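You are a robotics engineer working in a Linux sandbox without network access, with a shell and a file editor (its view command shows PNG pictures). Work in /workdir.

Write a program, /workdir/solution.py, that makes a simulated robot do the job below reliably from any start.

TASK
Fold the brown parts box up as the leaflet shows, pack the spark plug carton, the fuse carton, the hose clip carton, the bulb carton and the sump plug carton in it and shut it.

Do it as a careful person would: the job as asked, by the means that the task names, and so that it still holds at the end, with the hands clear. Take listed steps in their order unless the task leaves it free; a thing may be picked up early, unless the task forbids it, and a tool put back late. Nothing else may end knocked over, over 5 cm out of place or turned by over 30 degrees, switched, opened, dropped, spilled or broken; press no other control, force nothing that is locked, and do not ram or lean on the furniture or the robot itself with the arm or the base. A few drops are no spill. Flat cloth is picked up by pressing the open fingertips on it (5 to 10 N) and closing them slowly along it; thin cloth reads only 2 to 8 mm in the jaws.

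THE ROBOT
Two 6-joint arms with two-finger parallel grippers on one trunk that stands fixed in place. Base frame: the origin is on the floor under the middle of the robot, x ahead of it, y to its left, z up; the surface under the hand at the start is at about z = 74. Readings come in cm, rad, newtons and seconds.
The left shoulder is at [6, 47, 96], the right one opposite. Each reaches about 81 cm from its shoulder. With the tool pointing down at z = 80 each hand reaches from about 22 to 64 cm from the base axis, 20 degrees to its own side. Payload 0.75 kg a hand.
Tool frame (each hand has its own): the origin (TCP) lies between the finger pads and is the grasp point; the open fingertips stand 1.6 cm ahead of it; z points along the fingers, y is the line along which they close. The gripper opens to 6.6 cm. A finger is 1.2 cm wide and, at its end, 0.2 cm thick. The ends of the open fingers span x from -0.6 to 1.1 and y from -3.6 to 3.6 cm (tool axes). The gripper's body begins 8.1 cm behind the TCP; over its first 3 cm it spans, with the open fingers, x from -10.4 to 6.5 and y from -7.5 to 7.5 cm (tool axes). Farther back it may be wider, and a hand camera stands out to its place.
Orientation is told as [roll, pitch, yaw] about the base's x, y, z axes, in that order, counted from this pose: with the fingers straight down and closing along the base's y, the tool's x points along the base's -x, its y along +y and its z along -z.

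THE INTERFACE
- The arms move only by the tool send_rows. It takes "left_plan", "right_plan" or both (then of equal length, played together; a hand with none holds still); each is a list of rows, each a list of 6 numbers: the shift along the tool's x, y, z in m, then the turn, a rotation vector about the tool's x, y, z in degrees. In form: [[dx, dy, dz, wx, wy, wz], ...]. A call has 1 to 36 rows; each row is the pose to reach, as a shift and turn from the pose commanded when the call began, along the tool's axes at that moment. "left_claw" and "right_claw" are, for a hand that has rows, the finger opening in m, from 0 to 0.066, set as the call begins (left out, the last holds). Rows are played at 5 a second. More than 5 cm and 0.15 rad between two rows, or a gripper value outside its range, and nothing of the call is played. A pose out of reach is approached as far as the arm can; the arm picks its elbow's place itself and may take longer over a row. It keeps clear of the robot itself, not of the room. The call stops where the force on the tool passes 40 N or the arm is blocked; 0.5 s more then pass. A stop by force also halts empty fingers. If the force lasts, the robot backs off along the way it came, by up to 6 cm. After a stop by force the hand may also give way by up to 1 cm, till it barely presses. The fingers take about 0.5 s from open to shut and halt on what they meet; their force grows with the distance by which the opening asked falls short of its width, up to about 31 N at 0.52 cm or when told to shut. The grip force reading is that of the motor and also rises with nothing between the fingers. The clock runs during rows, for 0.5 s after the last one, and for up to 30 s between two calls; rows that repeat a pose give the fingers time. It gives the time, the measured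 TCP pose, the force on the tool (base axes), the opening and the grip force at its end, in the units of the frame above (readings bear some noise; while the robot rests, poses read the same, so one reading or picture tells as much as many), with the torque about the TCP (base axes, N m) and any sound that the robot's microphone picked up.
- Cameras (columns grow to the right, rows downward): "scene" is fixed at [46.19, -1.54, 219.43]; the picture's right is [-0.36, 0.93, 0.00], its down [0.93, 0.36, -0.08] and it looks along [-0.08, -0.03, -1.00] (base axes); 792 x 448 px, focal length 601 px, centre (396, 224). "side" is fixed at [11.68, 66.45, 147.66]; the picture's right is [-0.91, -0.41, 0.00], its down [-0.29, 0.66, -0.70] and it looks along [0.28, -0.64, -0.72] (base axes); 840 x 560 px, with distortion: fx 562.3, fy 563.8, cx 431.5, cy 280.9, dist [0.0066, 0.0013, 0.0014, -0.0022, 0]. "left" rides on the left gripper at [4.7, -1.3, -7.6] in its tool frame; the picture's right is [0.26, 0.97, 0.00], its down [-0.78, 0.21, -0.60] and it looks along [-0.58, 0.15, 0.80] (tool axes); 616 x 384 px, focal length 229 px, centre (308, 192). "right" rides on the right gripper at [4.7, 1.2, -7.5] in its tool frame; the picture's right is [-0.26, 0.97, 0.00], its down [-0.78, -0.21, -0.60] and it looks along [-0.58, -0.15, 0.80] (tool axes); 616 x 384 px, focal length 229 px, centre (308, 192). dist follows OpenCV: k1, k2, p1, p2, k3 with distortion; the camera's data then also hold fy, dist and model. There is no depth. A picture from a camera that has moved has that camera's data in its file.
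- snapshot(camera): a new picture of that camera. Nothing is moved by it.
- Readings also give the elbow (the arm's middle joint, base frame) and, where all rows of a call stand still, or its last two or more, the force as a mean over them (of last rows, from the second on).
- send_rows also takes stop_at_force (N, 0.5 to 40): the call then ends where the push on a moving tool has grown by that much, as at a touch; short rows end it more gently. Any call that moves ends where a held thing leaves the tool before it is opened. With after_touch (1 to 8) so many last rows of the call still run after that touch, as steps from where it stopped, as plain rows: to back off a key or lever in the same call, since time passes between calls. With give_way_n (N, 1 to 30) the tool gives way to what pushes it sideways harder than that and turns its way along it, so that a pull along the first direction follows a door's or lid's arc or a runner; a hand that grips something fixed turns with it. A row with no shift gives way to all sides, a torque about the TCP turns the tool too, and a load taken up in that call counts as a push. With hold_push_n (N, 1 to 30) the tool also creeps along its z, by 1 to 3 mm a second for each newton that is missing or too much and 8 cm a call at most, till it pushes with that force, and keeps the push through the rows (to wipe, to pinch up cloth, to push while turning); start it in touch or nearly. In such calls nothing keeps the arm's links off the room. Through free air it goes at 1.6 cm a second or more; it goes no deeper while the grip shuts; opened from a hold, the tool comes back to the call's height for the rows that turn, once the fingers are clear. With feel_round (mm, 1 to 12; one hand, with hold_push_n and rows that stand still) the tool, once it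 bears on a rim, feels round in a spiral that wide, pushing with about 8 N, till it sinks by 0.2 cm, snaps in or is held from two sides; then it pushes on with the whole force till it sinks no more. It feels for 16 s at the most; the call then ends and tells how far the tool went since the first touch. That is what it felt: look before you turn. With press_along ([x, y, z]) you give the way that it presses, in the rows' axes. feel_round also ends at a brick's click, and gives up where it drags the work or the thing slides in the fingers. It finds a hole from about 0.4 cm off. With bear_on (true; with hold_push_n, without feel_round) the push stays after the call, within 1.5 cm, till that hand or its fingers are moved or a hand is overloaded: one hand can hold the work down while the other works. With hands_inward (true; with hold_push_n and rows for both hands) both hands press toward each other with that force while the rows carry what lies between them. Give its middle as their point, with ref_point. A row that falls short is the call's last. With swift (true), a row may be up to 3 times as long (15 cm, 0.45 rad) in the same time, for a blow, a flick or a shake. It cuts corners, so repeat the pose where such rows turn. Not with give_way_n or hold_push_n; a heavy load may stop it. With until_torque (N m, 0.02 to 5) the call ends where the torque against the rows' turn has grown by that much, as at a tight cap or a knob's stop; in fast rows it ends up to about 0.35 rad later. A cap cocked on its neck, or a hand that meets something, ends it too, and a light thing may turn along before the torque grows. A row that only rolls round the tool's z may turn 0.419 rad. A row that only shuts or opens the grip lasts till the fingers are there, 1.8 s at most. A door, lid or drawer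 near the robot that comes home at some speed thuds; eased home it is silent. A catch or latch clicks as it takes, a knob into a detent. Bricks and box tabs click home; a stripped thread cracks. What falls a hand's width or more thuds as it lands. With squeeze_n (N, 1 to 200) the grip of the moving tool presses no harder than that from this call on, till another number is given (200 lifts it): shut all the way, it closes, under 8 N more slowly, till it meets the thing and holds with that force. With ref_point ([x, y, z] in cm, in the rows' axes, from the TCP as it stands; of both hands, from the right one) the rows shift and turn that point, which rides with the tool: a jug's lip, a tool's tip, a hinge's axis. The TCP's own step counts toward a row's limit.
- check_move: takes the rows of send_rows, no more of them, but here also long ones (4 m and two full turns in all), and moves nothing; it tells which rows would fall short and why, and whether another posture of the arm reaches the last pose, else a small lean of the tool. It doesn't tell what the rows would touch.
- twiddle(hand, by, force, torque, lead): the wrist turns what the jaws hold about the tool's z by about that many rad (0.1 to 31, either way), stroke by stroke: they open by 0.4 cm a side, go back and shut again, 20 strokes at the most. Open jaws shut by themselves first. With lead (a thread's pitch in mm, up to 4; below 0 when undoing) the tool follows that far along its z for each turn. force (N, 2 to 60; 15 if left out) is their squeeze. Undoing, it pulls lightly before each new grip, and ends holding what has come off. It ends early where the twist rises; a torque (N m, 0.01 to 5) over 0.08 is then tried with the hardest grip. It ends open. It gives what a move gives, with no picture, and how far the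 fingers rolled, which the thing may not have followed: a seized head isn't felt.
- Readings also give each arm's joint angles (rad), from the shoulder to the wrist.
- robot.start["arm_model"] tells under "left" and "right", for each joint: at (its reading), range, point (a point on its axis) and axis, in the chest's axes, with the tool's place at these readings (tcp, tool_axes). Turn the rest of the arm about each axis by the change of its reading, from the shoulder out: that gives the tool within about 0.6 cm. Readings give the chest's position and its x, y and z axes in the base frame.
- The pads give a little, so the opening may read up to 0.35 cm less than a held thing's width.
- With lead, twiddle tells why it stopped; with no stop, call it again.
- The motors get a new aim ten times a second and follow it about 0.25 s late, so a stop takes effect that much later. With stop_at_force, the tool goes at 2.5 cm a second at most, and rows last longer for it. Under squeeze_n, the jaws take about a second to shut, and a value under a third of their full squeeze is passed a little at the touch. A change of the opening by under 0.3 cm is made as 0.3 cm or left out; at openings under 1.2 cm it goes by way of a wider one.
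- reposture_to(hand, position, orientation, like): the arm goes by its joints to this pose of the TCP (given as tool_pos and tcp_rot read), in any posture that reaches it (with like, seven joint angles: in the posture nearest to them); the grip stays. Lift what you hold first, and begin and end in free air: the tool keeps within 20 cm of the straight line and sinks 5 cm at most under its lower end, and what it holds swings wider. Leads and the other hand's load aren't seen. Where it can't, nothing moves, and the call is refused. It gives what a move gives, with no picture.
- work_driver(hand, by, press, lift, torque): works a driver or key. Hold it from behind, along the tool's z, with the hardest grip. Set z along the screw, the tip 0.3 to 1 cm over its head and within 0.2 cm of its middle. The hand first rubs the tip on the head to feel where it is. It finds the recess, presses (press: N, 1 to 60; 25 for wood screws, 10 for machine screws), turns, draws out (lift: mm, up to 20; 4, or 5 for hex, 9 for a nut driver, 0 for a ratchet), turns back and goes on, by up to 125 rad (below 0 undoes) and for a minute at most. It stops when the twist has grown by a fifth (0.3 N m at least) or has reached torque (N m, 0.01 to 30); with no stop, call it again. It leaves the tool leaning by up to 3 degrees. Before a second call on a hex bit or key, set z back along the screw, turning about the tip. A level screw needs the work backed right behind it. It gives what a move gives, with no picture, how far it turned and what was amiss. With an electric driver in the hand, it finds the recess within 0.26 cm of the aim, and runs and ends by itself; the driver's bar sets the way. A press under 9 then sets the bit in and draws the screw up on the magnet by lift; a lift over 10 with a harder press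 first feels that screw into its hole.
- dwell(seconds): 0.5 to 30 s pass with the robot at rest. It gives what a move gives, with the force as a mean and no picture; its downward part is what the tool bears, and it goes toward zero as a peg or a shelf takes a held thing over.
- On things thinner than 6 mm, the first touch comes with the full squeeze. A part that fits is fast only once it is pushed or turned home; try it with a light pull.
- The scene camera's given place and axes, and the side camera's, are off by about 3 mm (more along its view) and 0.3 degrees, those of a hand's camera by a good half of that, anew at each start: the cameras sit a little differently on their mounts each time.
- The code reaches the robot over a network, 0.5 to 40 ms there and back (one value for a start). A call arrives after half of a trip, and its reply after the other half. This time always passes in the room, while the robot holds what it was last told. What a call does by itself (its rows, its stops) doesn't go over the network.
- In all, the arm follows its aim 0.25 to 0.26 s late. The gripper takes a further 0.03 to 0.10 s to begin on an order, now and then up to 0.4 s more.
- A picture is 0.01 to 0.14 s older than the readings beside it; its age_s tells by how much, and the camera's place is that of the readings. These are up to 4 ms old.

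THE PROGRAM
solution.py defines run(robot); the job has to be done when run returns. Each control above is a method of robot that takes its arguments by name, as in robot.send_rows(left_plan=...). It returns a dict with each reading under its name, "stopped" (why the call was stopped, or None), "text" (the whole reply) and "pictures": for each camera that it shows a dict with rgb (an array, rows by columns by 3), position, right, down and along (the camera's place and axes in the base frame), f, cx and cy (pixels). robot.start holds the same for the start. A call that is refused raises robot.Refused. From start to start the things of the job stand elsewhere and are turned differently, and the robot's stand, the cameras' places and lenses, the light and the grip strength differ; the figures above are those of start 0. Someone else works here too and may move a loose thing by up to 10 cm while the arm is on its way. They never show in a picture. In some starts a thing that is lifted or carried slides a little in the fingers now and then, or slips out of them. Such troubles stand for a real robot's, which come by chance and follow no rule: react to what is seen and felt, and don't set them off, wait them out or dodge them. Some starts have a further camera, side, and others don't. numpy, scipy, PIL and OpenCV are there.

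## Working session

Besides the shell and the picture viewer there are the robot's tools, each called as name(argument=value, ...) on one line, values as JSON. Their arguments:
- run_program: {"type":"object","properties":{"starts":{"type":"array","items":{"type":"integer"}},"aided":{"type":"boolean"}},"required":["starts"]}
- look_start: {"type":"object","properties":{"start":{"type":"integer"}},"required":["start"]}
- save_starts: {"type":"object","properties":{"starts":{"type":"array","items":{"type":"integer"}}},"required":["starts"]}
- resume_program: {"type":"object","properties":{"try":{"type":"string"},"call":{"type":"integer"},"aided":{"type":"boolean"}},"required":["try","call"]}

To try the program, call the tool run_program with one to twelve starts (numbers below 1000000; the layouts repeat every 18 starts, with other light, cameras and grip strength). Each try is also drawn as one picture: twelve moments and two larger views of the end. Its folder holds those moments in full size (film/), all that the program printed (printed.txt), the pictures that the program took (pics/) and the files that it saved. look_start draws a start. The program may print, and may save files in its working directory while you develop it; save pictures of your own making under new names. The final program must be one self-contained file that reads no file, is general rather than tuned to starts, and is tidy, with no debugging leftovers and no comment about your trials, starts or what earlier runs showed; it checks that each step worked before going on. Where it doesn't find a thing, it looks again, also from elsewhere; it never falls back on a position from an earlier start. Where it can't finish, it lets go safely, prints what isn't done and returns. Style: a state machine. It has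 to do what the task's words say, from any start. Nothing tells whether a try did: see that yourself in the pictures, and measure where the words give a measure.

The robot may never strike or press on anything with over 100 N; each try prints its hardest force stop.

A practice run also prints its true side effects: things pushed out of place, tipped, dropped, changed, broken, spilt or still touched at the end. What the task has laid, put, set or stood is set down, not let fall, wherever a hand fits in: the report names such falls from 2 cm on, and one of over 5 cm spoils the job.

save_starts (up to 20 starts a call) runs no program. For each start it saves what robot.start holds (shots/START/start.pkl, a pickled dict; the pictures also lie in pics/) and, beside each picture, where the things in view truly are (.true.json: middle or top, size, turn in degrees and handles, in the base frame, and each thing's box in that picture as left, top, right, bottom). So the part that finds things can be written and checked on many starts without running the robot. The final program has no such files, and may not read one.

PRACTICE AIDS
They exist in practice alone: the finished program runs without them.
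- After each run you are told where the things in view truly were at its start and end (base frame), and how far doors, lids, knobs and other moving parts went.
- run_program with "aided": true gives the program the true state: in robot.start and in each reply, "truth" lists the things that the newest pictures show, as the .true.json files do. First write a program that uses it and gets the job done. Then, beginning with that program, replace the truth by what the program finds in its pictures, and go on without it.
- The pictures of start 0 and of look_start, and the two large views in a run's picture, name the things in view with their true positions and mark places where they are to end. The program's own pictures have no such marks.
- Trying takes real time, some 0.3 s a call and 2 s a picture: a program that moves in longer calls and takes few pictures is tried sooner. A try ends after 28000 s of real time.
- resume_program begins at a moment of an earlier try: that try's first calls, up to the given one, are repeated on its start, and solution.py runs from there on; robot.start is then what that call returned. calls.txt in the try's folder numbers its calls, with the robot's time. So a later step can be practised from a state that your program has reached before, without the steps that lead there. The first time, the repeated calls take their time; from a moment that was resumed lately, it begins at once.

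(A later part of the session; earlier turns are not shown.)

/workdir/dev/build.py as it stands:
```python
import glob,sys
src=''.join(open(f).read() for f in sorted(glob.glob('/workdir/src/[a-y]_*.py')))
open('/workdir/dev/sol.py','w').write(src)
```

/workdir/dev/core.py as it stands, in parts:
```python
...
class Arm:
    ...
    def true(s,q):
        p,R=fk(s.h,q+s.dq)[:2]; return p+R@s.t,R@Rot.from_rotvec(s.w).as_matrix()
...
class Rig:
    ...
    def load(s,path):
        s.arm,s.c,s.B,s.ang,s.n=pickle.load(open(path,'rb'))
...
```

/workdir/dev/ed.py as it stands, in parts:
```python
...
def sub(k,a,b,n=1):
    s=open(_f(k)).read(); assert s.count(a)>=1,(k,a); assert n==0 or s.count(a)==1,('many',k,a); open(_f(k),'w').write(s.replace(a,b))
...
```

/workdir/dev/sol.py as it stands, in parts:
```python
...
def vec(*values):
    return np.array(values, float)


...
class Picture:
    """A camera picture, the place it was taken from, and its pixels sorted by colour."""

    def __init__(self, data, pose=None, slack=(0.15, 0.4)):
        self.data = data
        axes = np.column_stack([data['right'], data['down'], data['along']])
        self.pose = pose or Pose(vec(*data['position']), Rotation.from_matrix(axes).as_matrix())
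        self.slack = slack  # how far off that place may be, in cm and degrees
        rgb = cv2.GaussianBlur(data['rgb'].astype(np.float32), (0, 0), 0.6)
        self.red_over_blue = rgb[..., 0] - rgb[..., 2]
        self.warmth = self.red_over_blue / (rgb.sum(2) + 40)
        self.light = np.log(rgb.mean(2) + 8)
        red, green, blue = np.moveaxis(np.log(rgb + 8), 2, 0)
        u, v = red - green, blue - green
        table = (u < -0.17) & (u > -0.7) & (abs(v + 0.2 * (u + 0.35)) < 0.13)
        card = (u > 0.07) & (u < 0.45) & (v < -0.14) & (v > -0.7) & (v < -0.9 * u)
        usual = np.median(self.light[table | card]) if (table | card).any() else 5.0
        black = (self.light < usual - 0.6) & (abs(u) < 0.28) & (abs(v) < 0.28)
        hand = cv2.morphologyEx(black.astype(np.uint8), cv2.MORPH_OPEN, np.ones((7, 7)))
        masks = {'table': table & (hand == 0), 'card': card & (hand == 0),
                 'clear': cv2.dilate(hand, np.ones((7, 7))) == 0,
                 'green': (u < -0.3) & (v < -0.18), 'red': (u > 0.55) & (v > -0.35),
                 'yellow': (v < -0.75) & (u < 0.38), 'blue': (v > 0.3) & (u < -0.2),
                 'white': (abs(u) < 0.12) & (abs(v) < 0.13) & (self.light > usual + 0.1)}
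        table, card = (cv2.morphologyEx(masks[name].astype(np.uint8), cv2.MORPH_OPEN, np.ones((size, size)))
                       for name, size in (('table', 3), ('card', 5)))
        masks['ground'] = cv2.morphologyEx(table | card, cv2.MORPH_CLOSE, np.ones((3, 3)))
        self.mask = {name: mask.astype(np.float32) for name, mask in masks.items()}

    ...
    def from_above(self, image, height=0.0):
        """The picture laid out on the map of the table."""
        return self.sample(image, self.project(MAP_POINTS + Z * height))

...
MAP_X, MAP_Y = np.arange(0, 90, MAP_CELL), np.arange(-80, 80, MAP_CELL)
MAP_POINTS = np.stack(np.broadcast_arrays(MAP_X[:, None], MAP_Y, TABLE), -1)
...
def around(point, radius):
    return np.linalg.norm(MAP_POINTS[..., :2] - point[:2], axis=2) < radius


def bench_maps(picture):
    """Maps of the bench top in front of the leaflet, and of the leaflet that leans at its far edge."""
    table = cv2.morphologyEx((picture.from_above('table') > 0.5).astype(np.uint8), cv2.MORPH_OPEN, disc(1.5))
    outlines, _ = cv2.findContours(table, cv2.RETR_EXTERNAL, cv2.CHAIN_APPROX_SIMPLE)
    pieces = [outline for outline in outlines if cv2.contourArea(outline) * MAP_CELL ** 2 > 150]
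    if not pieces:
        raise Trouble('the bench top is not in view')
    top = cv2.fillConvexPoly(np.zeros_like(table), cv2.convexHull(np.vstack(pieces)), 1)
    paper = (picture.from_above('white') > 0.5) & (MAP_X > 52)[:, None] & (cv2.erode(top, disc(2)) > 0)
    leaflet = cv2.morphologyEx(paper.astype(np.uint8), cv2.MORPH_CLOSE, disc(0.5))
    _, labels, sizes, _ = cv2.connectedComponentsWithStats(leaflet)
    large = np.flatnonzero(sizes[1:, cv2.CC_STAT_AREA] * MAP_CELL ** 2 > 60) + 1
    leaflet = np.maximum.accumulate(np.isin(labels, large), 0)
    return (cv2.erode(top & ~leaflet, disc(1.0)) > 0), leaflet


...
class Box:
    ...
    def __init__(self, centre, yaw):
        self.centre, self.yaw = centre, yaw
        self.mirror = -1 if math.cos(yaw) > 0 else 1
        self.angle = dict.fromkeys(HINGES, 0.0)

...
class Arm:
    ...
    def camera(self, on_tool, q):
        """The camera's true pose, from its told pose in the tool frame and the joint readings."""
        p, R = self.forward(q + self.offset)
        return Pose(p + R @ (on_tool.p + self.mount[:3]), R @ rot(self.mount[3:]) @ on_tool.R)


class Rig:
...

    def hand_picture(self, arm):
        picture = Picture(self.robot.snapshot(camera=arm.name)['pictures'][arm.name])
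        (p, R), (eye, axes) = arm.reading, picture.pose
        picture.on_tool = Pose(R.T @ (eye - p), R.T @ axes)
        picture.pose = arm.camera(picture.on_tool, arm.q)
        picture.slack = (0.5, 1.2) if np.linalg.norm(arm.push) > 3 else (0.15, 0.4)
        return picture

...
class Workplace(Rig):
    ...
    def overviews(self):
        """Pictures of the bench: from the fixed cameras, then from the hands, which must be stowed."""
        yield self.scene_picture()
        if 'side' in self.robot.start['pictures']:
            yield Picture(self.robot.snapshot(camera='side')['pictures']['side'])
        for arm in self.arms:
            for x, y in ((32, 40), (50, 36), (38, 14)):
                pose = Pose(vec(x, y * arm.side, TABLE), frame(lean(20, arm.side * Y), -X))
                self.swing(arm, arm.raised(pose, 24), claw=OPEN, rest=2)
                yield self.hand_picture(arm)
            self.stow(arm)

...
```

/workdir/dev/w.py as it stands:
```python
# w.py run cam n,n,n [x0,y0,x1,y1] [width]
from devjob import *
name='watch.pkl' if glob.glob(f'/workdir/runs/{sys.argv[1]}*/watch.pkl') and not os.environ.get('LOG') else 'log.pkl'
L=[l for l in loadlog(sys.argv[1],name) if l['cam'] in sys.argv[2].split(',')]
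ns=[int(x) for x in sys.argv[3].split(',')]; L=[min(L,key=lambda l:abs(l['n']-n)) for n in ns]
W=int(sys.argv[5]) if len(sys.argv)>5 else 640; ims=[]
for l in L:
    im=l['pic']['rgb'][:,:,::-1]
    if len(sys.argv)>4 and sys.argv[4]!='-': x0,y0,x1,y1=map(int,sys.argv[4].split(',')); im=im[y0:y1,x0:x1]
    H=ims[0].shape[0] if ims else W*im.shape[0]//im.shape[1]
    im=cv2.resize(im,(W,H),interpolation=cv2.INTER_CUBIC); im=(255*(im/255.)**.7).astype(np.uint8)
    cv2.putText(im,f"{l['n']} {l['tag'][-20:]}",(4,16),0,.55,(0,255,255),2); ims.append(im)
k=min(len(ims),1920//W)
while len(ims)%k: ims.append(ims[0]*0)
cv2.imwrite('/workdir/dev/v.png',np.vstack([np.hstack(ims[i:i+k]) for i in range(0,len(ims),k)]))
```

```bash
cd /workdir/dev; grep -n "Picture(" ../src/*.py devjob.py w.py dry*.py | grep -v "class "; cat ed.py; cat devjob.py | head -120
```

```text
../src/c_motion.py:251:        picture = Picture(self.robot.snapshot(camera=arm.name)['pictures'][arm.name])
../src/c_motion.py:259:        return Picture(self.robot.snapshot(camera='scene')['pictures']['scene'], self.scene_pose, (0.03, 0.03))
../src/d_workplace.py:142:            yield Picture(self.robot.snapshot(camera='side')['pictures']['side'])
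dry2.py:24:        s.bench,s.leaflet=bench_maps(Picture(s.robot.start['pictures']['scene'])); b=s.T['brown parts box']
import glob
def _f(k): return glob.glob(f'/workdir/src/{k}_*.py')[0]
def sub(k,a,b,n=1):
    s=open(_f(k)).read(); assert s.count(a)>=1,(k,a); assert n==0 or s.count(a)==1,('many',k,a); open(_f(k),'w').write(s.replace(a,b))
def cut(k,a,b,new):
    """replace from the start of a up to the start of b"""
    s=open(_f(k)).read(); i=s.index(a); j=s.index(b,i) if b else len(s); open(_f(k),'w').write(s[:i]+new+s[j:]); return s[i:j]
import sys, pickle, time, traceback, glob, functools, os
sys.path.insert(0,'/workdir/dev')
import sol
from sol import *
np.set_printoptions(precision=2,suppress=True,linewidth=200)
def truth_angles(T,mirror):
    m={'front':'front wall','top':'wall top','inner':'inner wall','back':'back wall','lid':'lid','flap':'lid flap'}
    for s in (1,-1):
        w='right' if s*mirror>0 else 'left'
        for p,q in (('side','side'),('front ear','front ear'),('back ear','back ear'),('wing','lid wing')): m[sided(p,s)]=f'{w} {q}'
    return {k:T['brown parts box '+v]['now'] for k,v in m.items() if 'brown parts box '+v in T}
class Proxy:
    def __init__(s,r): s.r=r; s.start=r.start; s.Refused=r.Refused; s.n=0; s.T={}; s.fresh={}; s.clock=0; s.job=None; s.watch=None; s.cams=['scene']; s.clicks=0
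    def __getattr__(s,name):
        f=getattr(s.r,name)
        def call(**k):
            s.n+=1; x=f(**k); s.clock=x.get('clock',s.clock)
            if x.get('truth'):
                t=x['truth']; s.fresh={a['name']:a for a in (t['things'] if isinstance(t,dict) else t)}; s.T.update(s.fresh)
            if x.get('stopped'): print(f'   !! call {s.n} stopped:',x['stopped'],'|',x['text'][:150].replace('\n',' '))
            for h in re.findall(r'heard:.*',x['text']): print(f'   !! call {s.n}',h); s.clicks+=h.count('click')
            if name!='snapshot':
                j=s.job; extra=''
                if s.watch:
                    new={}
                    for cam in s.cams:
                        y=s.r.snapshot(camera=cam); s.n+=1; t=y['truth']; new.update({a['name']:a for a in (t['things'] if isinstance(t,dict) else t)}); s.T.update(new)
                        pickle.dump(dict(n=s.n,tag=j.stack[-1] if j.stack else '',cam=cam,pic=y['pictures'][cam],T=dict(s.T)),open('watch.pkl','ab'))
                    t=truth_angles(new,j.box.mirror); b=s.T['brown parts box']
                    extra=f" || {j.box.local(np.array(b['centre']))[:2]} {math.degrees(wrap(math.radians(b['yaw'])-j.box.yaw)):.0f} "+' '.join(f"{t[h]:.1f}" if h in t else '?' for h in s.watch)
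                    if s.watch[:3]==['front','top','inner'] and all(h in t for h in s.watch[:3]):
                        P=j.on_inner_wall([t[h] for h in s.watch[:3]],5.17); extra+=f' foot {P[1]:.2f} {P[2]:.2f}'
                with open('trace.txt','a') as o:
                    for a in j.arms:
                        if name=='send_rows' and a.name+'_plan' in k:
                            b=j.box; L=(lambda p:b.local(p)) if b else (lambda p:p); A=b.axes if b else np.eye(3)
                            q=np.delete(x[a.name+'_joint angles'],2); P=a.forward(q+a.offset)
                            o.write(f"{s.n} {s.clock:.0f} {'/'.join(j.stack[-2:])} {a.name[0]} rows {len(k[a.name+'_plan'])} goal {L(a.goal.p)} off {(P.p-a.goal.p)@A} F {np.array(x[a.name+'_ft_force'])@A} push {a.push@A} gap {x[a.name+'_finger_gap']}{extra}\n")
            return x
        return call
class Dev(Job):
    stack=[]
    def __init__(s,robot):
        p=Proxy(robot); super().__init__(p); p.job=s; s.pics=[]
    def keep(s,tag):
        d={k:v for k,v in s.__dict__.items() if k not in('robot','pics') and not callable(v)}
        pickle.dump((s.robot.n,tag,d),open('states.pkl','ab'))
    def resume(s,run,n):
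        f=open(glob.glob(f'/workdir/runs/{run:03d}_start{startno()}/states.pkl')[0],'rb'); st=None
        while True:
            try: k,tag,d=pickle.load(f)
            except EOFError: break
            if k==n: st=d
        s.__dict__.update(st); s.robot.n=n
    def logpic(s,p,cam):
        pickle.dump(dict(n=s.robot.n,tag='/'.join(s.stack[-2:]),cam=cam,pic=p.data,pose=tuple(p.pose),slack=p.slack,box=copy.deepcopy(s.box),cartons=copy.deepcopy(s.cartons),T=dict(s.robot.T),fresh=list(s.robot.fresh),arms=copy.deepcopy(s.arms)),open('log.pkl','ab')); return p
    def hand_picture(s,arm): return s.logpic(super().hand_picture(arm),arm.name)
    def scene_picture(s): return s.logpic(super().scene_picture(),'scene')
    def boxerr(s):
        b=s.robot.T.get('brown parts box'); o=f'box {s.box.centre[:2]} {math.degrees(s.box.yaw):.1f}'
        if b: o+=f" err {s.box.centre[:2]-b['centre'][:2]} {math.degrees(wrap(s.box.yaw-math.radians(b['yaw']))):.1f}"
        return o
    def look(s,ranges=None,viewer=None,*a,**k):
        r=super().look(ranges,viewer,*a,**k); t=truth_angles(s.robot.T,s.box.mirror)
        print(f'      look@{s.robot.n}',s.boxerr(),' '.join(f"{h}={r[h]:.0f}({t.get(h,'')})" for h in HINGES if h in (ranges or {}) or abs(t.get(h,r[h])-r[h])>7)); return r
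    def carterr(s,c):
        t=s.robot.T.get(c.name+' carton'); o=f'{c.name} {c.pose.p} {c.size}'
        if t: o+=f" err {c.pose.p-t['centre']} {(math.degrees(math.atan2(c.pose.R[1,0],c.pose.R[0,0]))-t['yaw']+90)%180-90:.0f} tilt {t.get('tilt')}"
        return o
    def spot(s,arm,c,*a,**k):
        r=super().spot(arm,c,*a,**k); print(f'      spot@{s.robot.n} moved {r:.1f}',s.carterr(c)); return r
    def find_cartons(s):
        super().find_cartons()
        for c in s.cartons: print('      ',s.carterr(c))
    def calibrate_on_blank(s):
        super().calibrate_on_blank(); print('      ',s.boxerr())
        for a in s.arms: print('      ',a.name,np.degrees(a.offset),a.mount[:3],np.degrees(a.mount[3:]))
    def pry(s,*a,**k):
        e=super().pry(*a,**k); print('      ground %.2f'%e.root[2]); return e
def traced(name):
    def f(s,*a,**k):
        args=[x if isinstance(x,(int,str)) else round(x,1) if isinstance(x,float) else x.name if hasattr(x,'name') else x if type(x) is tuple else '' for x in a]
        print('  '*len(s.stack)+f'{name}{[x for x in args if x!=""] or ""} @{s.robot.n} t={s.robot.clock:.0f}'); s.keep(name)
        s.stack.append(name)
        try: return getattr(Job,name)(s,*a,**k)
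        finally: s.stack.pop()
    return f
for name in [x.name.lower() for x in State]+'come_clear take_stock drag_box set_aside slide transfer set_down hold_down start_panel raise_side crease_side turn_front_ear sweep_back_ear raise_front roll_front clamp_front latch_front crease_lid_panel lift_lid raise_back sweep_lid tuck_flap press_lid pack_carton'.split():
    if hasattr(Job,name): setattr(Dev,name,traced(name))
def practice(body):
    def run(robot):
        sys.stdout=open('out.txt','w',buffering=1); t0=time.time(); g=Dev(robot)
        try: body(g)
        except SystemError as e: print('ABORT',e)
        except Exception: print(traceback.format_exc()[-1500:])
        g.keep('end'); print('end @%d t=%.0f real %.0f cpu %.0f'%(g.robot.n,g.robot.clock,time.time()-t0,time.process_time()))
    return run
def loadlog(run,name='log.pkl'):
    f=open(glob.glob(f'/workdir/runs/{run}*/{name}')[0],'rb'); L=[]
    while True:
        try: L.append(pickle.load(f))
        except EOFError: return L

def startno(): return int(os.getcwd().rsplit('start',1)[1])
def watched(g,name,hinges,cams=('scene',)):
    f=getattr(g,name)
    def w(*a,**k):
        g.robot.watch=hinges; g.robot.cams=list(cams)
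        try: return f(*a,**k)
        finally: g.robot.watch=None
    setattr(g,name,w)
```

```bash
cd /workdir; cat src/f_folding.py src/g_job.py
```

```text
# ---------------------------------------------------------------- folding

# A flat panel as a fingertip meets it: a point on its hinge, the way out to its edge and how far that is,
# the way along the edge to which the tool may lean, the tool's x, the opening, the tool's outward lean,
# and the push that makes the edge stick.
Edge = namedtuple('Edge', 'root out length flank x gap tilt push')
FRONT_CHAIN = ('front', 'top', 'inner')
FINGER_HALF_WIDTH = 0.6
FINGER_UNDER = 0.55  # height at which a fingertip slides under a lifted edge


def bearing(degrees):
    """Direction across the box, from the lid's way up and over toward the front."""
    return vec(0, cos(degrees), sin(degrees))


class Folding(CartonHandling):
    """The folds. Card springs back, so each one is bent well past square and held for a while."""

    SET_TIME = 9

    def edge_tip(self, edge, radius, height, tilt=None, aside=0, yaw=0):
        """The pose with the outer fingertip at a distance from the hinge and at a height."""
        tilt = tilt or edge.tilt
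        fingers = -unit(Z + edge.out * sin(tilt) / cos(tilt) + edge.flank * sin(aside) / cos(aside))
        x = edge.x * cos(yaw) + edge.out * sin(yaw) * (edge.x @ edge.flank)
        return self.tool(edge.root + edge.out * radius + Z * height, fingers, x, edge.out, edge.gap)

    def pry(self, arm, edge, lift, push, curl=0.0):
        """Start a flat panel: one corner of a fingertip lifts its cut edge a little by friction,
        then the other corner is twisted in under it and carries it up.

        Gives the edge with its root at the height at which the fingertip met the table.
        """
        holder, length, out = self.other(arm), edge.length, edge.out
        level, dipped, under = (0, 10), (14, 10), (14, -12)

        def tip(radius, height, twist=level):
            aside, yaw = twist
            return self.edge_tip(edge, radius + FINGER_HALF_WIDTH * abs(sin(yaw)),
                                 height - FINGER_HALF_WIDTH * sin(aside), aside=aside, yaw=yaw)

        def on_arc(angle, twist, loose=0.0):
            radius = length * cos(curl * angle / 2)
            return tip(radius * cos(angle) + loose, radius * sin(angle), twist)

        def press(poses, angle, force, upward, **how):
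            force = -(out * cos(angle) + Z * sin(angle)) * force + (Z * cos(angle) - out * sin(angle)) * upward
            self.play(self.plan(arm, poses, force, **how),
                      self.plan(holder, [holder.goal], -force * [0.6, 0.6, 0] - 27 * Z))

        self.reach(arm, tip(length + 0.9, 1.2), 7, edge.gap)
        height = -0.2
        self.go(arm, [tip(length + 0.7, height)], -2 * Z, step=0.5, rest=2)
        ground = height + arm.pose.p[2] - arm.goal.p[2]
        for short, force in ((0.35, 1.5), (0.1, 3), (0, push), (0, push)):
            height += np.clip((arm.force[2] - 7) / 60, -0.12, 0.3)  # on the table, but free to slide
            press([tip(length + short, height)], 0, force, -2, rest=2)
        edge = edge._replace(root=edge.root + Z * ground)
        first = math.degrees(0.8 / length)
        press([on_arc(first, level)], first, push, 1, step=0.16)
        press([on_arc(first, dipped), on_arc(first, under)], first, push, 1, turn=0.05)
        press([on_arc(lift * share, under) for share in (0.35, 0.5)], 0.35 * lift, 0.55 * push, 1, step=0.3)
        press([on_arc(lift * share, under) for share in (0.75, 1)], 0.6 * lift, 0.5 * push, 1, step=0.4, rest=3)
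        press([on_arc(lift, under, 0.3)], 0, 0, 0, rest=1)
        self.go(arm, [self.edge_tip(edge, length + 1.2, length * sin(lift))], step=1)
        return edge

    def start_panel(self, arm, edge, hinges, lift, gap_needed, curl=0.0):
        """Pry until the panel's edge stays clear of the table by a gap, harder each time."""
        def gap():
            R, t = (each[list(PANELS).index(hinges[-1])] for each in self.box.frames())
            return (R @ (edge.root + edge.out * edge.length) + t)[2] - TABLE

        if gap() > gap_needed + 1.2:  # a smaller gap cannot be told from afar
            return edge
        for extra in (0, 1, 2.5):
            felt = self.pry(arm, edge, lift, edge.push + extra, curl)
            self.look({hinge: (0, 45) for hinge in hinges}, arm)
            if gap() > gap_needed:
                return felt
        raise Trouble(f'the {hinges[-1]} does not come up')

    # ---- sides and ears

    def ear_grip(self, side, angle, back=0.0):
        """The grip on a front ear's root that stays the same while its side is raised to an angle."""
        fingers = lean(38, -Y)
        bend = math.degrees(math.atan(cos(angle) * cos(38) / sin(38)))
        up, inward = vec(side * cos(angle), 0, sin(angle)), vec(-side * sin(angle), 0, cos(angle))
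        along, face = -Y * cos(bend) + inward * sin(bend), inward * cos(bend) + Y * sin(bend)
        point = vec(side * 10.17, -7.09, CARD / 2) + 3.7 * up + 1.6 * along - fingers * back
        return self.tool(point, fingers, np.cross(fingers, face), depth=1.2)

    def raise_side(self, side):
        """Lift the front ear, take hold of it and carry the side up by it."""
        arm, ear = self.front, sided('front ear', side)
        edge = Edge(vec(side * 12.6, -7.09, 0), -Y, 5.99, -side * X, X, 4.6, 12, 7.5)
        ground = self.start_panel(arm, edge, [ear], 46, 0.9).root[2]

        def under(y, height):
            return self.tool((side * 13.87, y, ground + height), lean(38, -Y), X, -Y, 4.6)

        self.go(arm, [under(-15, 3), under(-14.2, FINGER_UNDER)], claw=4.6, step=1.5, rest=1, learn=True)
        self.go(arm, [under(-12, FINGER_UNDER - 0.1), under(-10.9, FINGER_UNDER)], step=0.5)
        self.go(arm, [self.ear_grip(side, 0, 1.3)], claw=1.6, step=0.4, rest=1)
        self.go(arm, [self.ear_grip(side, 0)], step=0.4, rest=1)
        self.pinch(arm, ear)
        for start, end, force in ((0, 15, 3), (15, 35, 4.5), (35, 60, 4.5), (60, 85, 3), (85, 108, 1)):
            way = unit(self.box.axes.T @ (self.ear_grip(side, end + 1).p - self.ear_grip(side, end - 1).p))
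            grips = [self.ear_grip(side, angle) for angle in np.linspace(start, end, 5)[1:]]
            self.go(arm, grips, force * way, step=0.5)
        self.dwell(4)
        self.relax(arm)
        self.go(arm, [self.ear_grip(side, 90)], claw=OPEN, rest=1)
        self.box.angle.update({ear: -27, sided('back ear', side): -27})  # both have trailed on the table

    def crease_side(self, side, top):
        """With the open fingers astride a raised side, press it over to an angle with the outer one."""
        arm, x = self.front, self.box.axes.T @ self.ear_grip(side, 90).R[:, 0]

        def outside(angle):
            point = (side * (10.17 + 3.9 * cos(angle) + 0.15 * sin(angle)), -2.5,
                     0.3 + 3.9 * sin(angle) - 0.15 * cos(angle))
            return self.tool(point, lean(38, -Y), x, side * X)

        self.go(arm, [self.tool((side * 13.8, -2.5, 3.4), lean(38, -Y), x, side * X)], claw=OPEN)
        for start, end, force in ((75, 90, 2), (90, 125, 3), (125, top, 10)):
            self.go(arm, [outside(angle) for angle in np.linspace(start, end, 4)[1:]],
                    force * vec(-side * sin(end), 0, cos(end)), step=0.5, rest=1)
        self.dwell(self.SET_TIME)
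        self.go(arm, [outside(top - 10)], NO_PUSH)
        self.go(arm, [outside(angle) for angle in np.arange(top - 20, 65, -10)])
        self.rise(arm, 8)
        self.look({sided('side', side): (0, 120), sided('front ear', side): (-48, 0)}, arm)

    def turn_front_ear(self, side, top):
        """Grip an upright ear from above and swing it in about its hinge."""
        arm, ear = self.front, sided('front ear', side)
        wall = self.box.angle[sided('side', side)]

        def grip(angle):
            along = vec(-side * sin(angle), -cos(angle), 0)
            return self.tool(vec(side * (10.17 + 4 * cos(wall)), -7.09, 3.2) + 4.7 * along, -Z, -side * along)

        first = max(self.box.angle[ear], -14)
        self.reach(arm, grip(first), 6, 6.2 if first < 50 else 3, 0.2)
        self.pinch(arm, ear)
        self.go(arm, [grip(angle) for angle in (*np.arange(first + 10, top, 10), top)], step=0.8, turn=0.11, rest=1)
        self.dwell(self.SET_TIME)
        self.go(arm, [grip(angle) for angle in (*np.arange(top - 10, 90, -10), 88)], step=0.8, turn=0.11, rest=1)
        self.go(arm, [arm.goal], claw=2, rest=2)
        self.rise(arm, 7)
        self.look({ear: (0, 130)}, arm)

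    def sweep_back_ear(self, side, top):
        """Push a back ear round with the closed fingers."""
        arm = self.rear

        def behind(angle, clear=0.0):
            along, inward = vec(-side * sin(angle), cos(angle), 0), vec(-side * cos(angle), -sin(angle), 0)
            point = vec(side * 10.17, 7.09, 2.1) + 4.6 * along - inward * (0.7 + clear)
            return self.tool(point, lean(35, Y - 0.4 * side * X))

        first = self.box.angle[sided('back ear', side)] - 25
        self.reach(arm, behind(first - 5, 1.3), 7, 0, 0.4)
        self.go(arm, [behind(angle) for angle in (*np.arange(first, top, 15), top)],
                vec(-side * cos(top), -sin(top), 0), rest=1)
        self.dwell(self.SET_TIME)
        self.go(arm, [behind(angle) for angle in np.arange(top - 10, 55, -15)], NO_PUSH)
        self.rise(arm, 8)
        self.look({sided('back ear', side): (0, 130)}, arm)

    # ---- the rolled front wall

    @staticmethod
    def on_inner_wall(folds, along, off=0.0, x=5.6):
        """A point on the inner wall, given the angles of front wall, wall top and inner wall."""
        front, top, inner = 180 - np.cumsum(folds)
        return (vec(x, -7.42, CARD / 2) + 5.3 * bearing(front) + 0.68 * bearing(top)
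                + along * bearing(inner) + off * bearing(inner + 90))

    def inner_grip(self, folds, back=0.0):
        return self.tool(self.on_inner_wall(folds, 2.9 + back), lean(90 - sum(folds), -Y), depth=1.2)

    def inner_grips(self, start, end, count=3):
        return [self.inner_grip(folds) for folds in np.linspace(start, end, count + 1)[1:]]

    def raise_front(self):
        """Lift the inner wall's edge, take hold of it, stand the front wall up and crease the inner wall."""
        arm = self.front
        edge = Edge(vec(0, -7.42, 0), -Y, 11.15, X, X, 4.6, 12, 6)
        ground = self.start_panel(arm, edge, ['front', 'inner'], 36, 0.9, curl=0.6).root[2]

        def under(point):
            return self.tool(point, lean(45, -Y), X, -Y, 4.6)

        self.swing(arm, under((5.6, -20.5, 4)), claw=4.6)
        self.go(arm, [under((5.6, -19.5, ground + FINGER_UNDER))], rest=1, learn=True)
        self.go(arm, [under((5.6, -17.6, ground + FINGER_UNDER - 0.1)),
                      under(self.on_inner_wall((14, 5, 5), 3.7, 0.3))], 1.5 * Y, step=0.5)
        taken, upright, bent, over, rest = (32, 7, 6), (87, 6, 5), (55, 8, 35), (27, 10, 83), (42, 6, 47)
        self.go(arm, [self.inner_grip(taken, 1.2)], claw=1.6, step=0.5, rest=1)
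        self.go(arm, [self.inner_grip(taken)], NO_PUSH, step=0.4, rest=1)
        self.pinch(arm, 'inner wall')
        self.go(arm, self.inner_grips(taken, upright, 5), 2 * Y, step=0.7)
        self.dwell(4)
        self.go(arm, self.inner_grips(upright, bent) + self.inner_grips(bent, over), -2 * Z, step=0.4)
        self.dwell(5)
        self.go(arm, self.inner_grips(over, rest), NO_PUSH)
        self.go(arm, [self.inner_grip(rest, 1), self.inner_grip(rest, 5)], claw=4)
        self.box.angle.update(zip(FRONT_CHAIN, rest))

    def astride_front(self, folds, shift=0.0):
        """Pose and opening with one finger on the inner wall and the other low on the front wall."""
        upright = folds if folds[0] >= 86 else (86, 14, 56)
        foot = vec(5.6, -7.42, CARD / 2) + 2.7 * bearing(180 - upright[0]) + 0.15 * bearing(270 - upright[0])
        span = self.on_inner_wall(upright, 3, 0.15) - foot
        tilt, gap = np.clip(math.degrees(math.atan2(span[2], span[1])), 0, 60), np.linalg.norm(span)
        return self.tool(self.on_inner_wall(folds, 3, 0.15) + shift, lean(tilt, -Y), X, Y, gap), gap

    def roll_front(self):
        """Close the fingers astride the front wall, so that the inner wall curls down over the ears."""
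        arm, rest = self.front, (42, 6, 47)
        approach = [self.astride_front(rest, shift)[0] for shift in (vec(0, -7, 6), vec(0, -6, 1), -3 * Y)]
        self.go(arm, approach, claw=self.astride_front(rest)[1], step=2, rest=1)
        self.go(arm, [self.astride_front(folds)[0] for folds in (rest, (58, 8, 49), (72, 11, 52), (86, 14, 56))],
                vec(0, 1.5, -2), step=0.7)
        for folds in ((88, 15, 70), (88, 16, 85), (88, 18, 100), (88, 22, 115), (88, 35, 120)):
            pose, gap = self.astride_front(folds)
            self.go(arm, [pose], -3 * Z * (folds[2] < 110), claw=gap, step=0.5, turn=0.06, rest=1)
            if arm.force[2] > 22:
                raise Trouble('the inner wall jams')

    def clamp_front(self):
        """Squeeze the rolled wall shut; the fingertips follow its foot down, and the tabs ride over the floor."""
        arm = self.front

        def astride(y, z, inward=0.3):
            return self.tool((5.4, y, z), lean(22, X + inward * Y))

        self.box.angle.update(zip(FRONT_CHAIN, (52, 35, 82)))  # as it springs back if it is let go
        self.go(arm, [astride(-6.7, 2.8, 0)], -2 * Z, claw=2.6, rest=1)
        self.go(arm, [astride(-6.35, 2.3)], -3 * Z, claw=3.3, step=0.4, rest=1)
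        self.go(arm, [astride(-6.5, 1.7)], claw=2.2, step=0.3, rest=1)
        for _ in range(12):
            self.go(arm, [astride(-6.9, 1.0)], -2 * Z, claw=0, step=0.3, rest=7)
            if 0.5 < arm.gap < 1.15:
                return self.go(arm, [astride(-7.05, 1.0, 0)], -6 * Z, rest=1)
            self.go(arm, [astride(-6.6, 0.5 + 0.6 * arm.gap)], NO_PUSH, claw=min(arm.gap + 0.6, OPEN), rest=2)
        raise Trouble('the front wall does not close up')

    def latch_front(self):
        """Let the rear hand keep the tabs over their slots, while the front hand presses them home.

        Its fingertips stand askew: one corner pushes the tab, the other bears on the floor behind the slot.
        """
        front, rear = self.front, self.rear

        def at_tab(y, z):
            return self.tool((-5.9, y, z), lean(44, Y + 0.36 * X), vec(1, -0.36, 0.12))

        self.relax(rear)
        self.go(rear, [self.tool((0, 2.5, 1.5), lean(30, Y)), at_tab(0, 1.5), at_tab(-4.8, 1.05)],
                step=1.5, rest=1, learn=True)
        self.go(rear, [at_tab(-6.4, 0.85)], -2 * Y, step=0.3, rest=2)
        self.go(rear, [at_tab(-6.4, 0.5)], vec(0, -5, -2), step=0.3, rest=2)
        self.go(rear, [rear.goal], vec(0, -5, -11), rest=2)
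        self.go(front, [front.goal], NO_PUSH, claw=2.2, rest=2)
        self.draw_back(front, 8)
        self.go(front, [self.on_wall_top(-7.5, 8), self.on_wall_top(-6, 7)], claw=0, step=2, rest=1, learn=True)
        self.press_wall_top(32)
        self.go(rear, [at_tab(-6.4, 1.65)], -4 * Y, step=0.3, rest=2)
        self.dwell(2)
        self.go(rear, [at_tab(-4.8, 1.85)], NO_PUSH, step=0.3)
        self.draw_back(rear, 6)
        self.rise(rear, 8)
        self.dwell(3)
        self.let_go(front, 5)

    def on_wall_top(self, y, z, x=4.5):
        return self.tool((x, y, z), lean(52, -Y))

    def press_wall_top(self, force, x=4.5):
        """Bear on the front wall's top with the fingers' flank, harder step by step, until the arm feels a force."""
        arm = self.front
        if not arm.push.any():
            self.go(arm, [self.on_wall_top(-6, 5.5, x)], -5 * Z, step=0.3, rest=1)
        for _ in range(4):
            missing = force - np.linalg.norm(arm.force)
            if missing < 1.5:
                return
            self.go(arm, [self.on_wall_top(-6, 5.35, x)], (arm.push[2] - 0.75 * missing) * Z, rest=3)

    # ---- wings, flap and lid

    def crease_lid_panel(self, hinge, edge, top, aside, last_tilt):
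        """Slide the outer fingertip under a pried wing or flap and carry it over to an angle."""
        arm, length = self.rear, edge.length

        def outside(angle):
            radius, tipped = length - 1.1, np.interp(angle, (60, 110), (0, aside))
            return self.edge_tip(edge._replace(root=edge.root + edge.flank * tipped / 11),
                                 radius * cos(angle) + 0.15 * sin(angle), radius * sin(angle) + 0.15 * (1 - cos(angle)),
                                 np.interp(angle, (90, 160), (edge.tilt, last_tilt)), tipped)

        self.go(arm, [self.edge_tip(edge, length + 0.9, 1.2)], claw=edge.gap, step=1.5, learn=True)
        self.go(arm, [self.edge_tip(edge, length + 0.5, 0.25)], step=0.5, rest=1)
        self.go(arm, [self.edge_tip(edge, length - 0.3, 0.2), *map(outside, (24, 40, 60))], -3 * edge.out, step=0.5)
        for start, end in ((60, top - 45), (top - 45, top)):
            self.go(arm, [outside(angle) for angle in np.linspace(start, end, 4)[1:]],
                    4 * (Z * cos(end) - edge.out * sin(end)), step=0.65, rest=int(end == top))
        self.dwell(self.SET_TIME)
        self.go(arm, [outside(angle) for angle in np.arange(top - 15, 0.6 * top - 25, -15)], NO_PUSH, step=0.9)
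        self.rise(arm, 6)
        self.look({hinge: (0, 125)}, arm)

    def behind_lid(self, back, lid=0.0, along=10.5, off=0.0):
        """The pose with the closed fingertips on the lid's outer face, at these two folds."""
        point = (vec(0, 7.42, CARD / 2) + 5.27 * bearing(back) + along * bearing(back + lid)
                 + (0.15 + off) * bearing(back + lid - 90))
        return self.tool(point, lean(np.interp(back + lid, (10, 40, 120, 180), (35, 45, 45, 25)), Y))

    def lift_lid(self):
        """Lift the lid by its flap, so that it stays far enough up for a finger to get under."""
        arm, flap, first = self.rear, self.box.angle['flap'], self.box.angle['back']

        def grip(back, out=0.0):
            direction = bearing(flap + 8 + first if back == first else max(flap, 100) + 0.6 * back)
            point = vec(0, 7.42, CARD / 2) + 19.07 * bearing(back) + (2.4 + out) * direction
            return self.tool(point, -direction, depth=1.2)

        self.reach(arm, grip(first, 1), 5, 4, 0.3)
        self.go(arm, [grip(first)])
        self.pinch(arm, 'flap')
        self.go(arm, [grip(back) for back in (9, 18, 27, 37) if back > first], Z, step=1.2, rest=1)
        self.dwell(4)
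        self.go(arm, [grip(24), grip(11)], NO_PUSH, step=1.5)
        self.go(arm, [grip(11), grip(11, 5)], claw=4, step=1.5)

    def raise_back(self):
        """Get the closed fingers under the lifted lid and stand the back wall up."""
        arm, behind = self.rear, self.behind_lid
        self.swing(arm, behind(22, 0, 22), claw=0)
        self.go(arm, [behind(4, 0, 16.5)], step=2.5, learn=True)
        self.go(arm, [behind(1, 0, 15.5)], rest=1)
        self.go(arm, [behind(1.3, 0, 13.4), behind(10, 0, 11.5), *map(behind, (20, 35, 50, 65, 80, 90)),
                      behind(90, 14)], -Y, step=1.2, rest=1)
        self.dwell(self.SET_TIME)
        self.go(arm, [*map(behind, (85, 70, 55, 40)), behind(25, 0, 17)], NO_PUSH, step=2)
        self.rise(arm, 10)

    def on_flap(self, lid, flap, along=3.1):
        """The pose with the closed fingertips on the flap's outer face, at these two folds."""
        point = (vec(0, 7.42, 5.42) + 13.8 * bearing(90 + lid)
                 + along * bearing(90 + lid + flap) + 0.3 * bearing(lid + flap))
        return self.tool(point, lean(58, -Y))

    def sweep_lid(self):
        """Bring the lid halfway over, while the front hand steadies the box."""
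        front, rear, behind = self.front, self.rear, self.behind_lid
        self.swing(front, self.on_wall_top(-11, 11, 0), claw=0)
        self.go(front, [self.on_wall_top(-6, 7, 0)], step=2, rest=1, learn=True)
        self.settle(front, 0.4)
        self.press_wall_top(16, 0)
        self.reach(rear, behind(17, 0, 17), 8, 0, 0.4)
        self.go(rear, [behind(back) for back in (25, 40, 55, 70, 80, 88)], -Y, step=1.5)
        self.go(rear, [behind(90, lid) for lid in (10, 20, 30, 40, 50)], -2 * Z)
        self.box.angle.update(back=90, lid=50)
        self.relax(front)
        self.draw_back(front, 6)

    def tuck_flap(self):
        """Bend the flap in past the front wall as the lid comes down; farther if it lands on the wall."""
        front, rear, behind, on_flap = self.front, self.rear, self.behind_lid, self.on_flap
        for bend in (110, 116, 122):
            self.swing(front, on_flap(50, 20, 7.5))
            self.go(front, [on_flap(50, 30)], step=2, rest=1, learn=True)
            self.settle(front, 0.3)
            self.go(front, [on_flap(50, 60), on_flap(50, 84), on_flap(50, bend - 1)], Y, step=0.6)
            self.play(self.plan(rear, [behind(90, lid) for lid in (58, 66, 74)], -2.5 * Z, step=0.5, rest=1),
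                      self.plan(front, [on_flap(58, bend), on_flap(66, bend), on_flap(74, bend, 2.5)], step=0.5))
            self.go(rear, [behind(90, 80)], step=0.4, rest=1)
            inside = rear.pose.p[2] < rear.goal.p[2] + 0.6
            self.relax(front)
            self.draw_back(front, 3.5 if inside else 6)
            if inside:
                return
            self.go(rear, [behind(90, lid) for lid in (70, 60, 50)], -Z, step=0.7, rest=1)
        raise Trouble('the flap does not go in')

    def press_lid(self):
        """Press the lid home and hold it until its crease has set."""
        arm = self.rear
        self.go(arm, [self.behind_lid(90, 90)], step=0.4, rest=1)
        self.go(arm, [arm.goal], vec(0, -1, -7), rest=3)
        self.dwell(self.SET_TIME)
        self.relax(arm)
        self.go(arm, [self.behind_lid(90, 90, off=12)], rest=2)
        self.box.angle.update(back=90, lid=90, flap=90)

# ---------------------------------------------------------------- the job

class State(Enum):
    SURVEY = 'find the blank and calibrate the arms'
    SIDES = 'fold the sides up'
    FRONT_EARS = 'turn the front ears in'
    FRONT_WALL = 'roll the front wall over the ears'
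    BACK_EARS = 'turn the back ears in'
    LID_PANELS = "fold the lid's wings and flap"
    BACK_WALL = 'raise the back wall'
    PACK = 'pack the cartons'
    SHUT = 'shut the lid'
    DONE = 'take the hands away'


# The hinges that a step works on, with the range in which a failure may leave each.
UNSURE = {State.SIDES: {'side': (0, 111), 'front ear': (-51, 54)},
          State.FRONT_EARS: {'front ear': (-51, 120)},
          State.FRONT_WALL: {'front': (0, 93)},
          State.BACK_EARS: {'back ear': (-45, 120)},
          State.LID_PANELS: {'wing': (0, 120), 'flap': (0, 120)},
          State.BACK_WALL: {'back': (0, 90)},
          State.SHUT: {'back': (0, 93), 'lid': (0, 93)}}


class Job(Folding):
    """The state machine: each state does its step, checks it and names the next state."""

    TRIES = 4

    def run(self, state=State.SURVEY):
        failures = Counter()
        troubled = False
        while state is not State.DONE:
            try:
                if troubled and state is not State.SURVEY:
                    self.take_stock(state)
                state, troubled = getattr(self, state.name.lower())(), False
            except (Trouble, self.robot.Refused) as trouble:
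                print(f'Could not {state.value}: {trouble}')
                troubled = True
                attempt = state, len(self.packed), self.carrying is None
                failures[attempt] += 1
                self.come_clear()
                if failures[attempt] >= self.TRIES:
                    steps = list(State)
                    print('Not done:', '; '.join(step.value for step in steps[steps.index(state):-1]))
                    return
        print('The box is folded, packed and shut.')

    def come_clear(self):
        """Ease off, let go of whatever is held, and take both hands away."""
        for arm in self.arms:
            try:
                if self.carrying and self.carrying[0] is arm:
                    self.put_back()
                self.play(arm.line([arm.goal], push=NO_PUSH, rest=2))
                if arm.gap > 0.05:
                    self.play(arm.line([arm.goal], claw=min(arm.gap + 2.5, OPEN), rest=2))
                if arm.goal.p[2] < TABLE + 20:
                    self.draw_back(arm, 6)
                    self.rise(arm, 6)
            except (Trouble, self.robot.Refused) as trouble:
                print(f'Could not free the {arm.name} hand: {trouble}')
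        for arm in self.arms:
            try:
                self.stow(arm)
            except (Trouble, self.robot.Refused) as trouble:
                print(f'Could not stow the {arm.name} hand: {trouble}')

    def take_stock(self, state):
        """Find everything anew after a failure, with the folds that the failed step may have changed."""
        self.look()
        self.find_cartons()
        self.stand_by(self.front)
        self.look({hinge: span for hinge in HINGES for name, span in UNSURE.get(state, {}).items()
                   if hinge in (name, sided(name, 1), sided(name, -1))})

    def overbend(self, hinge, crease, top, low, aim):
        """Crease a hinge until it rests at no less than an angle, farther over each time."""
        for _ in range(3):
            if self.box.angle[hinge] >= low:
                return
            crease(top)
            top = min(top + max(0, aim - self.box.angle[hinge]) / 0.6, top + 15, 168)
        if self.box.angle[hinge] < low - 6:
            raise Trouble(f'the {hinge} springs back to {self.box.angle[hinge]:.0f} degrees')

    def survey(self):
        for arm in self.arms:
            self.reposture(arm, vec(20, 66 * arm.side, 104))
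        self.scene_pose = None
        self.find_blank()
        self.calibrate_on_blank()
        self.find_cartons()
        return State.SIDES

    def sides(self):
        self.bring_box_to(FOLDING_PLACE)
        self.hold_down(self.rear, 2.5)
        for side in (1, -1):
            self.stand_by(self.front)
            if self.box.angle[sided('side', side)] < 50:
                self.raise_side(side)
            self.overbend(sided('side', side), partial(self.crease_side, side), 150, 84, 92)
        self.let_go(self.rear)
        return State.FRONT_EARS

    def front_ears(self):
        self.bring_box_to(FOLDING_PLACE)
        self.hold_down(self.rear, 15)
        for side in (-1, 1):
            self.overbend(sided('front ear', side), partial(self.turn_front_ear, side), 151, 79, 88)
        self.swing(self.front, self.tool((0, -19, 11), lean(12, -Y)), claw=4.6)
        self.let_go(self.rear)
        return State.FRONT_WALL

    def front_wall(self):
        self.bring_box_to(FOLDING_PLACE)
        self.hold_down(self.rear, 2.5)
        if self.box.angle['inner'] < 40:
            self.raise_front()
        self.roll_front()
        self.clamp_front()
        self.latch_front()
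        sprung = dict(self.box.angle)
        self.box.angle.update(zip(FRONT_CHAIN, (90, 90, 90)))
        if self.look({'front': (35, 95)})['front'] < 80:
            self.box.angle = sprung
            raise Trouble('the tabs do not hold')
        return State.BACK_EARS

    def back_ears(self):
        self.bring_box_to(FOLDING_PLACE, 1.6)
        self.reach(self.front, self.on_wall_top(-6, 7), 4, 0, 0.4)
        self.press_wall_top(22)
        for side in (1, -1):
            self.overbend(sided('back ear', side), partial(self.sweep_back_ear, side), 156, 86, 95)
        self.stand_by(self.rear)
        self.let_go(self.front, 5)
        return State.LID_PANELS

    def lid_panels(self):
        self.look()
        self.bring_box_to(LID_PLACE, y=19.8)
        self.hold_down(self.front, 15.5, 38)
        wings = [(sided('wing', side), Edge(vec(side * 9.69, 19.8, 0), side * X, 4.51, Y, -Y, 6.4, 7, 10),
                  28, 10, 150, 87, 95) for side in (1, -1)]
        flap = ('flap', Edge(vec(0, 26.49, 0), Y, 4.51, X, X, 6.4, 7, 9), 0, 30, 124, 68, 76)
        for hinge, edge, aside, last_tilt, top, low, aim in wings + [flap]:
            self.stand_by(self.rear, edge.x)
            edge = self.start_panel(self.rear, edge, [hinge], 42, 0.35)
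            crease = partial(self.crease_lid_panel, hinge, edge, aside=aside, last_tilt=last_tilt)
            self.overbend(hinge, crease, top, low, aim)
        self.let_go(self.front)
        return State.BACK_WALL

    def back_wall(self):
        self.bring_box_to(PACKING_PLACE, 1.2)
        if self.box.angle['back'] < 25:
            self.hold_down(self.front, 0, 22)
            self.lift_lid()
            self.raise_back()
            self.let_go(self.front, 12)
            self.box.angle['back'] = 45
            if self.look({'back': (0, 90)}, self.front)['back'] < 25:
                raise Trouble('the back wall stays down')
        return State.PACK

    def pack(self):
        for carton in self.cartons:
            if carton not in self.packed:
                self.pack_carton(carton)
        return State.SHUT

    def shut(self):
        self.stow_all(but=self.front)
        self.sweep_lid()
        self.tuck_flap()
        self.press_lid()
        self.stand_by(self.front)
        lid = self.look({'lid': (60, 96)}, self.front)['lid']
        self.stow(*self.arms)
        if lid < 78 or self.cartons_show():
            raise Trouble('the lid does not stay shut')
        return State.DONE


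def run(robot):
    Job(robot).run()
```

```bash
cd /workdir/dev; python - <<'E'
from ed import *
sub('b', '''    def __init__(self, data, pose=None, slack=(0.15, 0.4)):
        self.data = data
''','''    def __init__(self, data, gain=1.0, pose=None, slack=(0.15, 0.4)):
        self.data = data
''')
sub('b', "rgb = cv2.GaussianBlur(data['rgb'].astype(np.float32), (0, 0), 0.6)", "self.rgb = rgb = cv2.GaussianBlur((data['rgb'] * gain).astype(np.float32), (0, 0), 0.6)")
sub('b', '''def bench_maps(picture):''','''def white_balance(data):
    """Factors on red, green and blue that give the card, or else the bench, its usual tint in a camera."""
    colours = Picture(data).from_above(data['rgb'])[abs(MAP_X - 38) < 15][:, abs(MAP_Y) < 45].reshape(-1, 3)
    colours = colours[colours.mean(1) > 0.5 * np.percentile(colours.mean(1), 90)] + 8.0
    tints = np.log(colours / colours[:, 1:2])
    warm = tints[:, 0] - tints[:, 2] > 0.15
    for chosen, usual in ((warm, (0.19, 0, -0.33)), (~warm, (-0.34, 0, -0.02))):
        if chosen.sum() > 500:
            return np.exp(usual - np.median(tints[chosen], 0))
    return np.ones(3)


def bench_maps(picture):''')
sub('b', "self.rgb = rgb = cv2", "rgb = cv2")
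sub('c', '''        self.scene_pose = None
        self.carrying''','''        self.gains = {camera: white_balance(data) for camera, data in robot.start['pictures'].items()}
        self.scene_pose = None
        self.carrying''')
sub('c', '''    def hand_picture(self, arm):
        picture = Picture(self.robot.snapshot(camera=arm.name)['pictures'][arm.name])
''','''    def picture(self, camera, **known):
        return Picture(self.robot.snapshot(camera=camera)['pictures'][camera], self.gains[camera], **known)

    def hand_picture(self, arm):
        picture = self.picture(arm.name)
''')
sub('c', "return Picture(self.robot.snapshot(camera='scene')['pictures']['scene'], self.scene_pose, (0.03, 0.03))","return self.picture('scene', pose=self.scene_pose, slack=(0.03, 0.03))")
sub('d', '''        if 'side' in self.robot.start['pictures']:
            yield Picture(self.robot.snapshot(camera='side')['pictures']['side'])
''','''        if 'side' in self.gains:
            yield self.picture('side')
''')
E
python build.py; grep -n "Picture(" *.py | grep -v "^sol.py" | cut -c1-160; cat > col4.py <<'E'
import pickle,glob,json,numpy as np,cv2,os
from sol import *
rows={}
for d in sorted(glob.glob('../shots/*'),key=lambda s:int(s.split('/')[-1])):
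    st=pickle.load(open(d+'/start.pkl','rb'))
    th=json.load(open(d+'/pics/000_scene.true.json'))['things']
    b=[t for t in th if t['name']=='brown parts box']
    c=vec(*b[0]['centre'])
    for cam,data in st['pictures'].items():
        G=white_balance(data)
        P=Picture(data,G)
        rgb=cv2.GaussianBlur((data['rgb']*G).astype(np.float32),(0,0),0.6)
        r,g,bl=np.moveaxis(np.log(rgb+8),2,0)
        u,v=P.from_above(r-g),P.from_above(bl-g)
        l=P.from_above(P.light)
        near=around(c,13)&(l>4.2)
        card=near&(v<-0.12)&(u>-0.15)
        far=(abs(MAP_POINTS[...,0]-38)<15)&(abs(MAP_POINTS[...,1])<50)&(l>4.2)&(u<-0.15)
        if card.sum()<50 or far.sum()<50: print(d,cam,card.sum(),far.sum(),G); continue
        rows.setdefault(cam,[]).append([int(d.split('/')[-1]),np.median(u[card]),np.median(v[card]),np.median(u[far]),np.median(v[far]),G[0],G[2]])
np.set_printoptions(precision=3,suppress=True,linewidth=150)
for cam,r in rows.items():
    r=np.array(r)
    print(cam,len(r))
    for p in (0,5,50,95,100): print('  ',p,np.percentile(r[:,1:],p,0))
    print('   worst',r[np.argsort(r[:,1])[[0,1,-1]]])
E
python col4.py
```

```text
col3.py:12:        P=Picture(data)
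dry2.py:24:        s.bench,s.leaflet=bench_maps(Picture(s.robot.start['pictures']['scene'])); b=s.T['brown parts box']
lay.py:4:    g=Dry(n); g.find_blank(); P=Picture(g.robot.start['pictures']['scene'])
t2.py:17:    h=l['cam']; P=Picture(l['pic']); p0=np.array(l['state'][h+'_tool_pos']); R0=rpy2R(l['state'][h+'_tcp_rot']); p,R=l['pose'][h]; D=R@R0.T
t3.py:4:    pics=[Picture(l['pic'],Pose(*l['pose']),l['slack']) for l in L]
t_b.py:6:    p=Picture(l['pic']); bench,leaf=bench_maps(p)
t_cart.py:3:    p=Picture(l['pic'],Pose(*l['pose'])); t=l['T'][name+' carton']; c=Carton(name)
t_cart.py:19:        c=[c for c in l['cartons'] if c.name==name][0]; p=Picture(l['pic'],Pose(*l['pose'])); f,m=c.fit(p,c.pose,1.5,20)
t_cart2.py:5:    p=Picture(d['pic'],Pose(*d['pose'])); t=d['t']; c=Carton(d['name']); true=Pose(vec(*t['centre']),rot(Z*math.radians(t['yaw'])))
t_cart3.py:12:            p=Picture(d['pic'],Pose(*d['pose'])); t=d['t']; c=Carton(d['name']); true=Pose(vec(*t['centre']),rot(Z*math.radians(t['yaw']))); f,m=c
t_hand.py:16:    p=Picture(l['pic'],Pose(*l['pose']))
t_look.py:22:    box=copy.deepcopy(g[0]['box']); pics=[Picture(e['pic'],Pose(*e['pose']),e['slack']) for e in g]
t_look2.py:7:    box=copy.deepcopy(g[0]['box']); pics=[Picture(e['pic'],Pose(*e['pose']),e['slack']) for e in g]
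t_look3.py:10:    pics=[Picture(e['pic'],Pose(*e['pose']),e['slack']) for e in g]
t_scene.py:6:    bench,_=bench_maps(Picture(st['pictures']['scene']))
t_scene.py:9:        p=Picture(st['pictures'][cam])
t_scene2.py:8:    bench,_=bench_maps(Picture(S[0]['pic'])); l=S[-1]; p=Picture(l['pic'],Pose(*l['pose'])); o=[]
t_shut.py:7:        p=Picture(data,Pose(*last['pose']),(0.03,0.03)); r={'back':(30,96),'lid':(0,96)}
../shots/1013 left 0 615 [0.94678883 1.         1.01399863]
scene 98
   0 [ 0.186 -0.347 -0.411 -0.032  0.934  0.953]
   5 [ 0.188 -0.342 -0.391 -0.016  0.956  0.97 ]
   50 [ 0.192 -0.334 -0.35  -0.001  0.996  1.016]
   95 [ 0.197 -0.327 -0.31   0.016  1.036  1.062]
   100 [ 0.2   -0.323 -0.295  0.03   1.076  1.074]
   worst [[1014.       0.186   -0.323   -0.366   -0.007    1.038    0.976]
 [1043.       0.186   -0.328   -0.356    0.004    1.035    1.008]
 [1077.       0.2     -0.347   -0.361   -0.001    0.969    1.049]]
right 98
   0 [ 0.185 -0.338 -0.398 -0.035  0.918  0.929]
   5 [ 0.187 -0.335 -0.392 -0.024  0.954  0.947]
   50 [ 0.192 -0.33  -0.372 -0.007  1.008  0.985]
   95 [ 0.195 -0.325 -0.342  0.009  1.036  1.033]
   100 [ 0.199 -0.313 -0.315  0.013  1.06   1.045]
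   worst [[1003.       0.185   -0.313   -0.345    0.002    0.997    1.006]
 [1022.       0.185   -0.323   -0.342   -0.022    1.06     0.964]
 [1077.       0.199   -0.336   -0.371   -0.013    0.924    1.037]]
left 97
   0 [ 0.178 -0.342 -0.346 -0.048  0.936  0.902]
   5 [ 0.185 -0.338 -0.332 -0.039  0.96   0.953]
   50 [ 0.19  -0.331 -0.313 -0.027  1.006  0.991]
   95 [ 0.194 -0.325 -0.289 -0.014  1.064  1.034]
   100 [ 0.196 -0.323 -0.278 -0.     1.246  1.07 ]
   worst [[  60.       0.178   -0.326   -0.333   -0.018    1.246    0.902]
 [1051.       0.183   -0.323   -0.29    -0.043    1.068    0.933]
 [1001.       0.196   -0.336   -0.322   -0.026    0.988    1.009]]
side 98
   0 [ 0.184 -0.346 -0.414 -0.035  0.936  0.932]
   5 [ 0.188 -0.34  -0.398 -0.028  0.951  0.963]
   50 [ 0.192 -0.334 -0.369 -0.006  0.995  1.008]
   95 [ 0.197 -0.328 -0.312  0.012  1.04   1.048]
   100 [ 0.201 -0.322 -0.276  0.022  1.089  1.069]
   worst [[1061.       0.184   -0.325   -0.362   -0.007    1.06     0.98 ]
 [1058.       0.187   -0.333   -0.393    0.005    0.988    1.027]
 [1017.       0.201   -0.346   -0.349   -0.013    0.982    1.04 ]]
```

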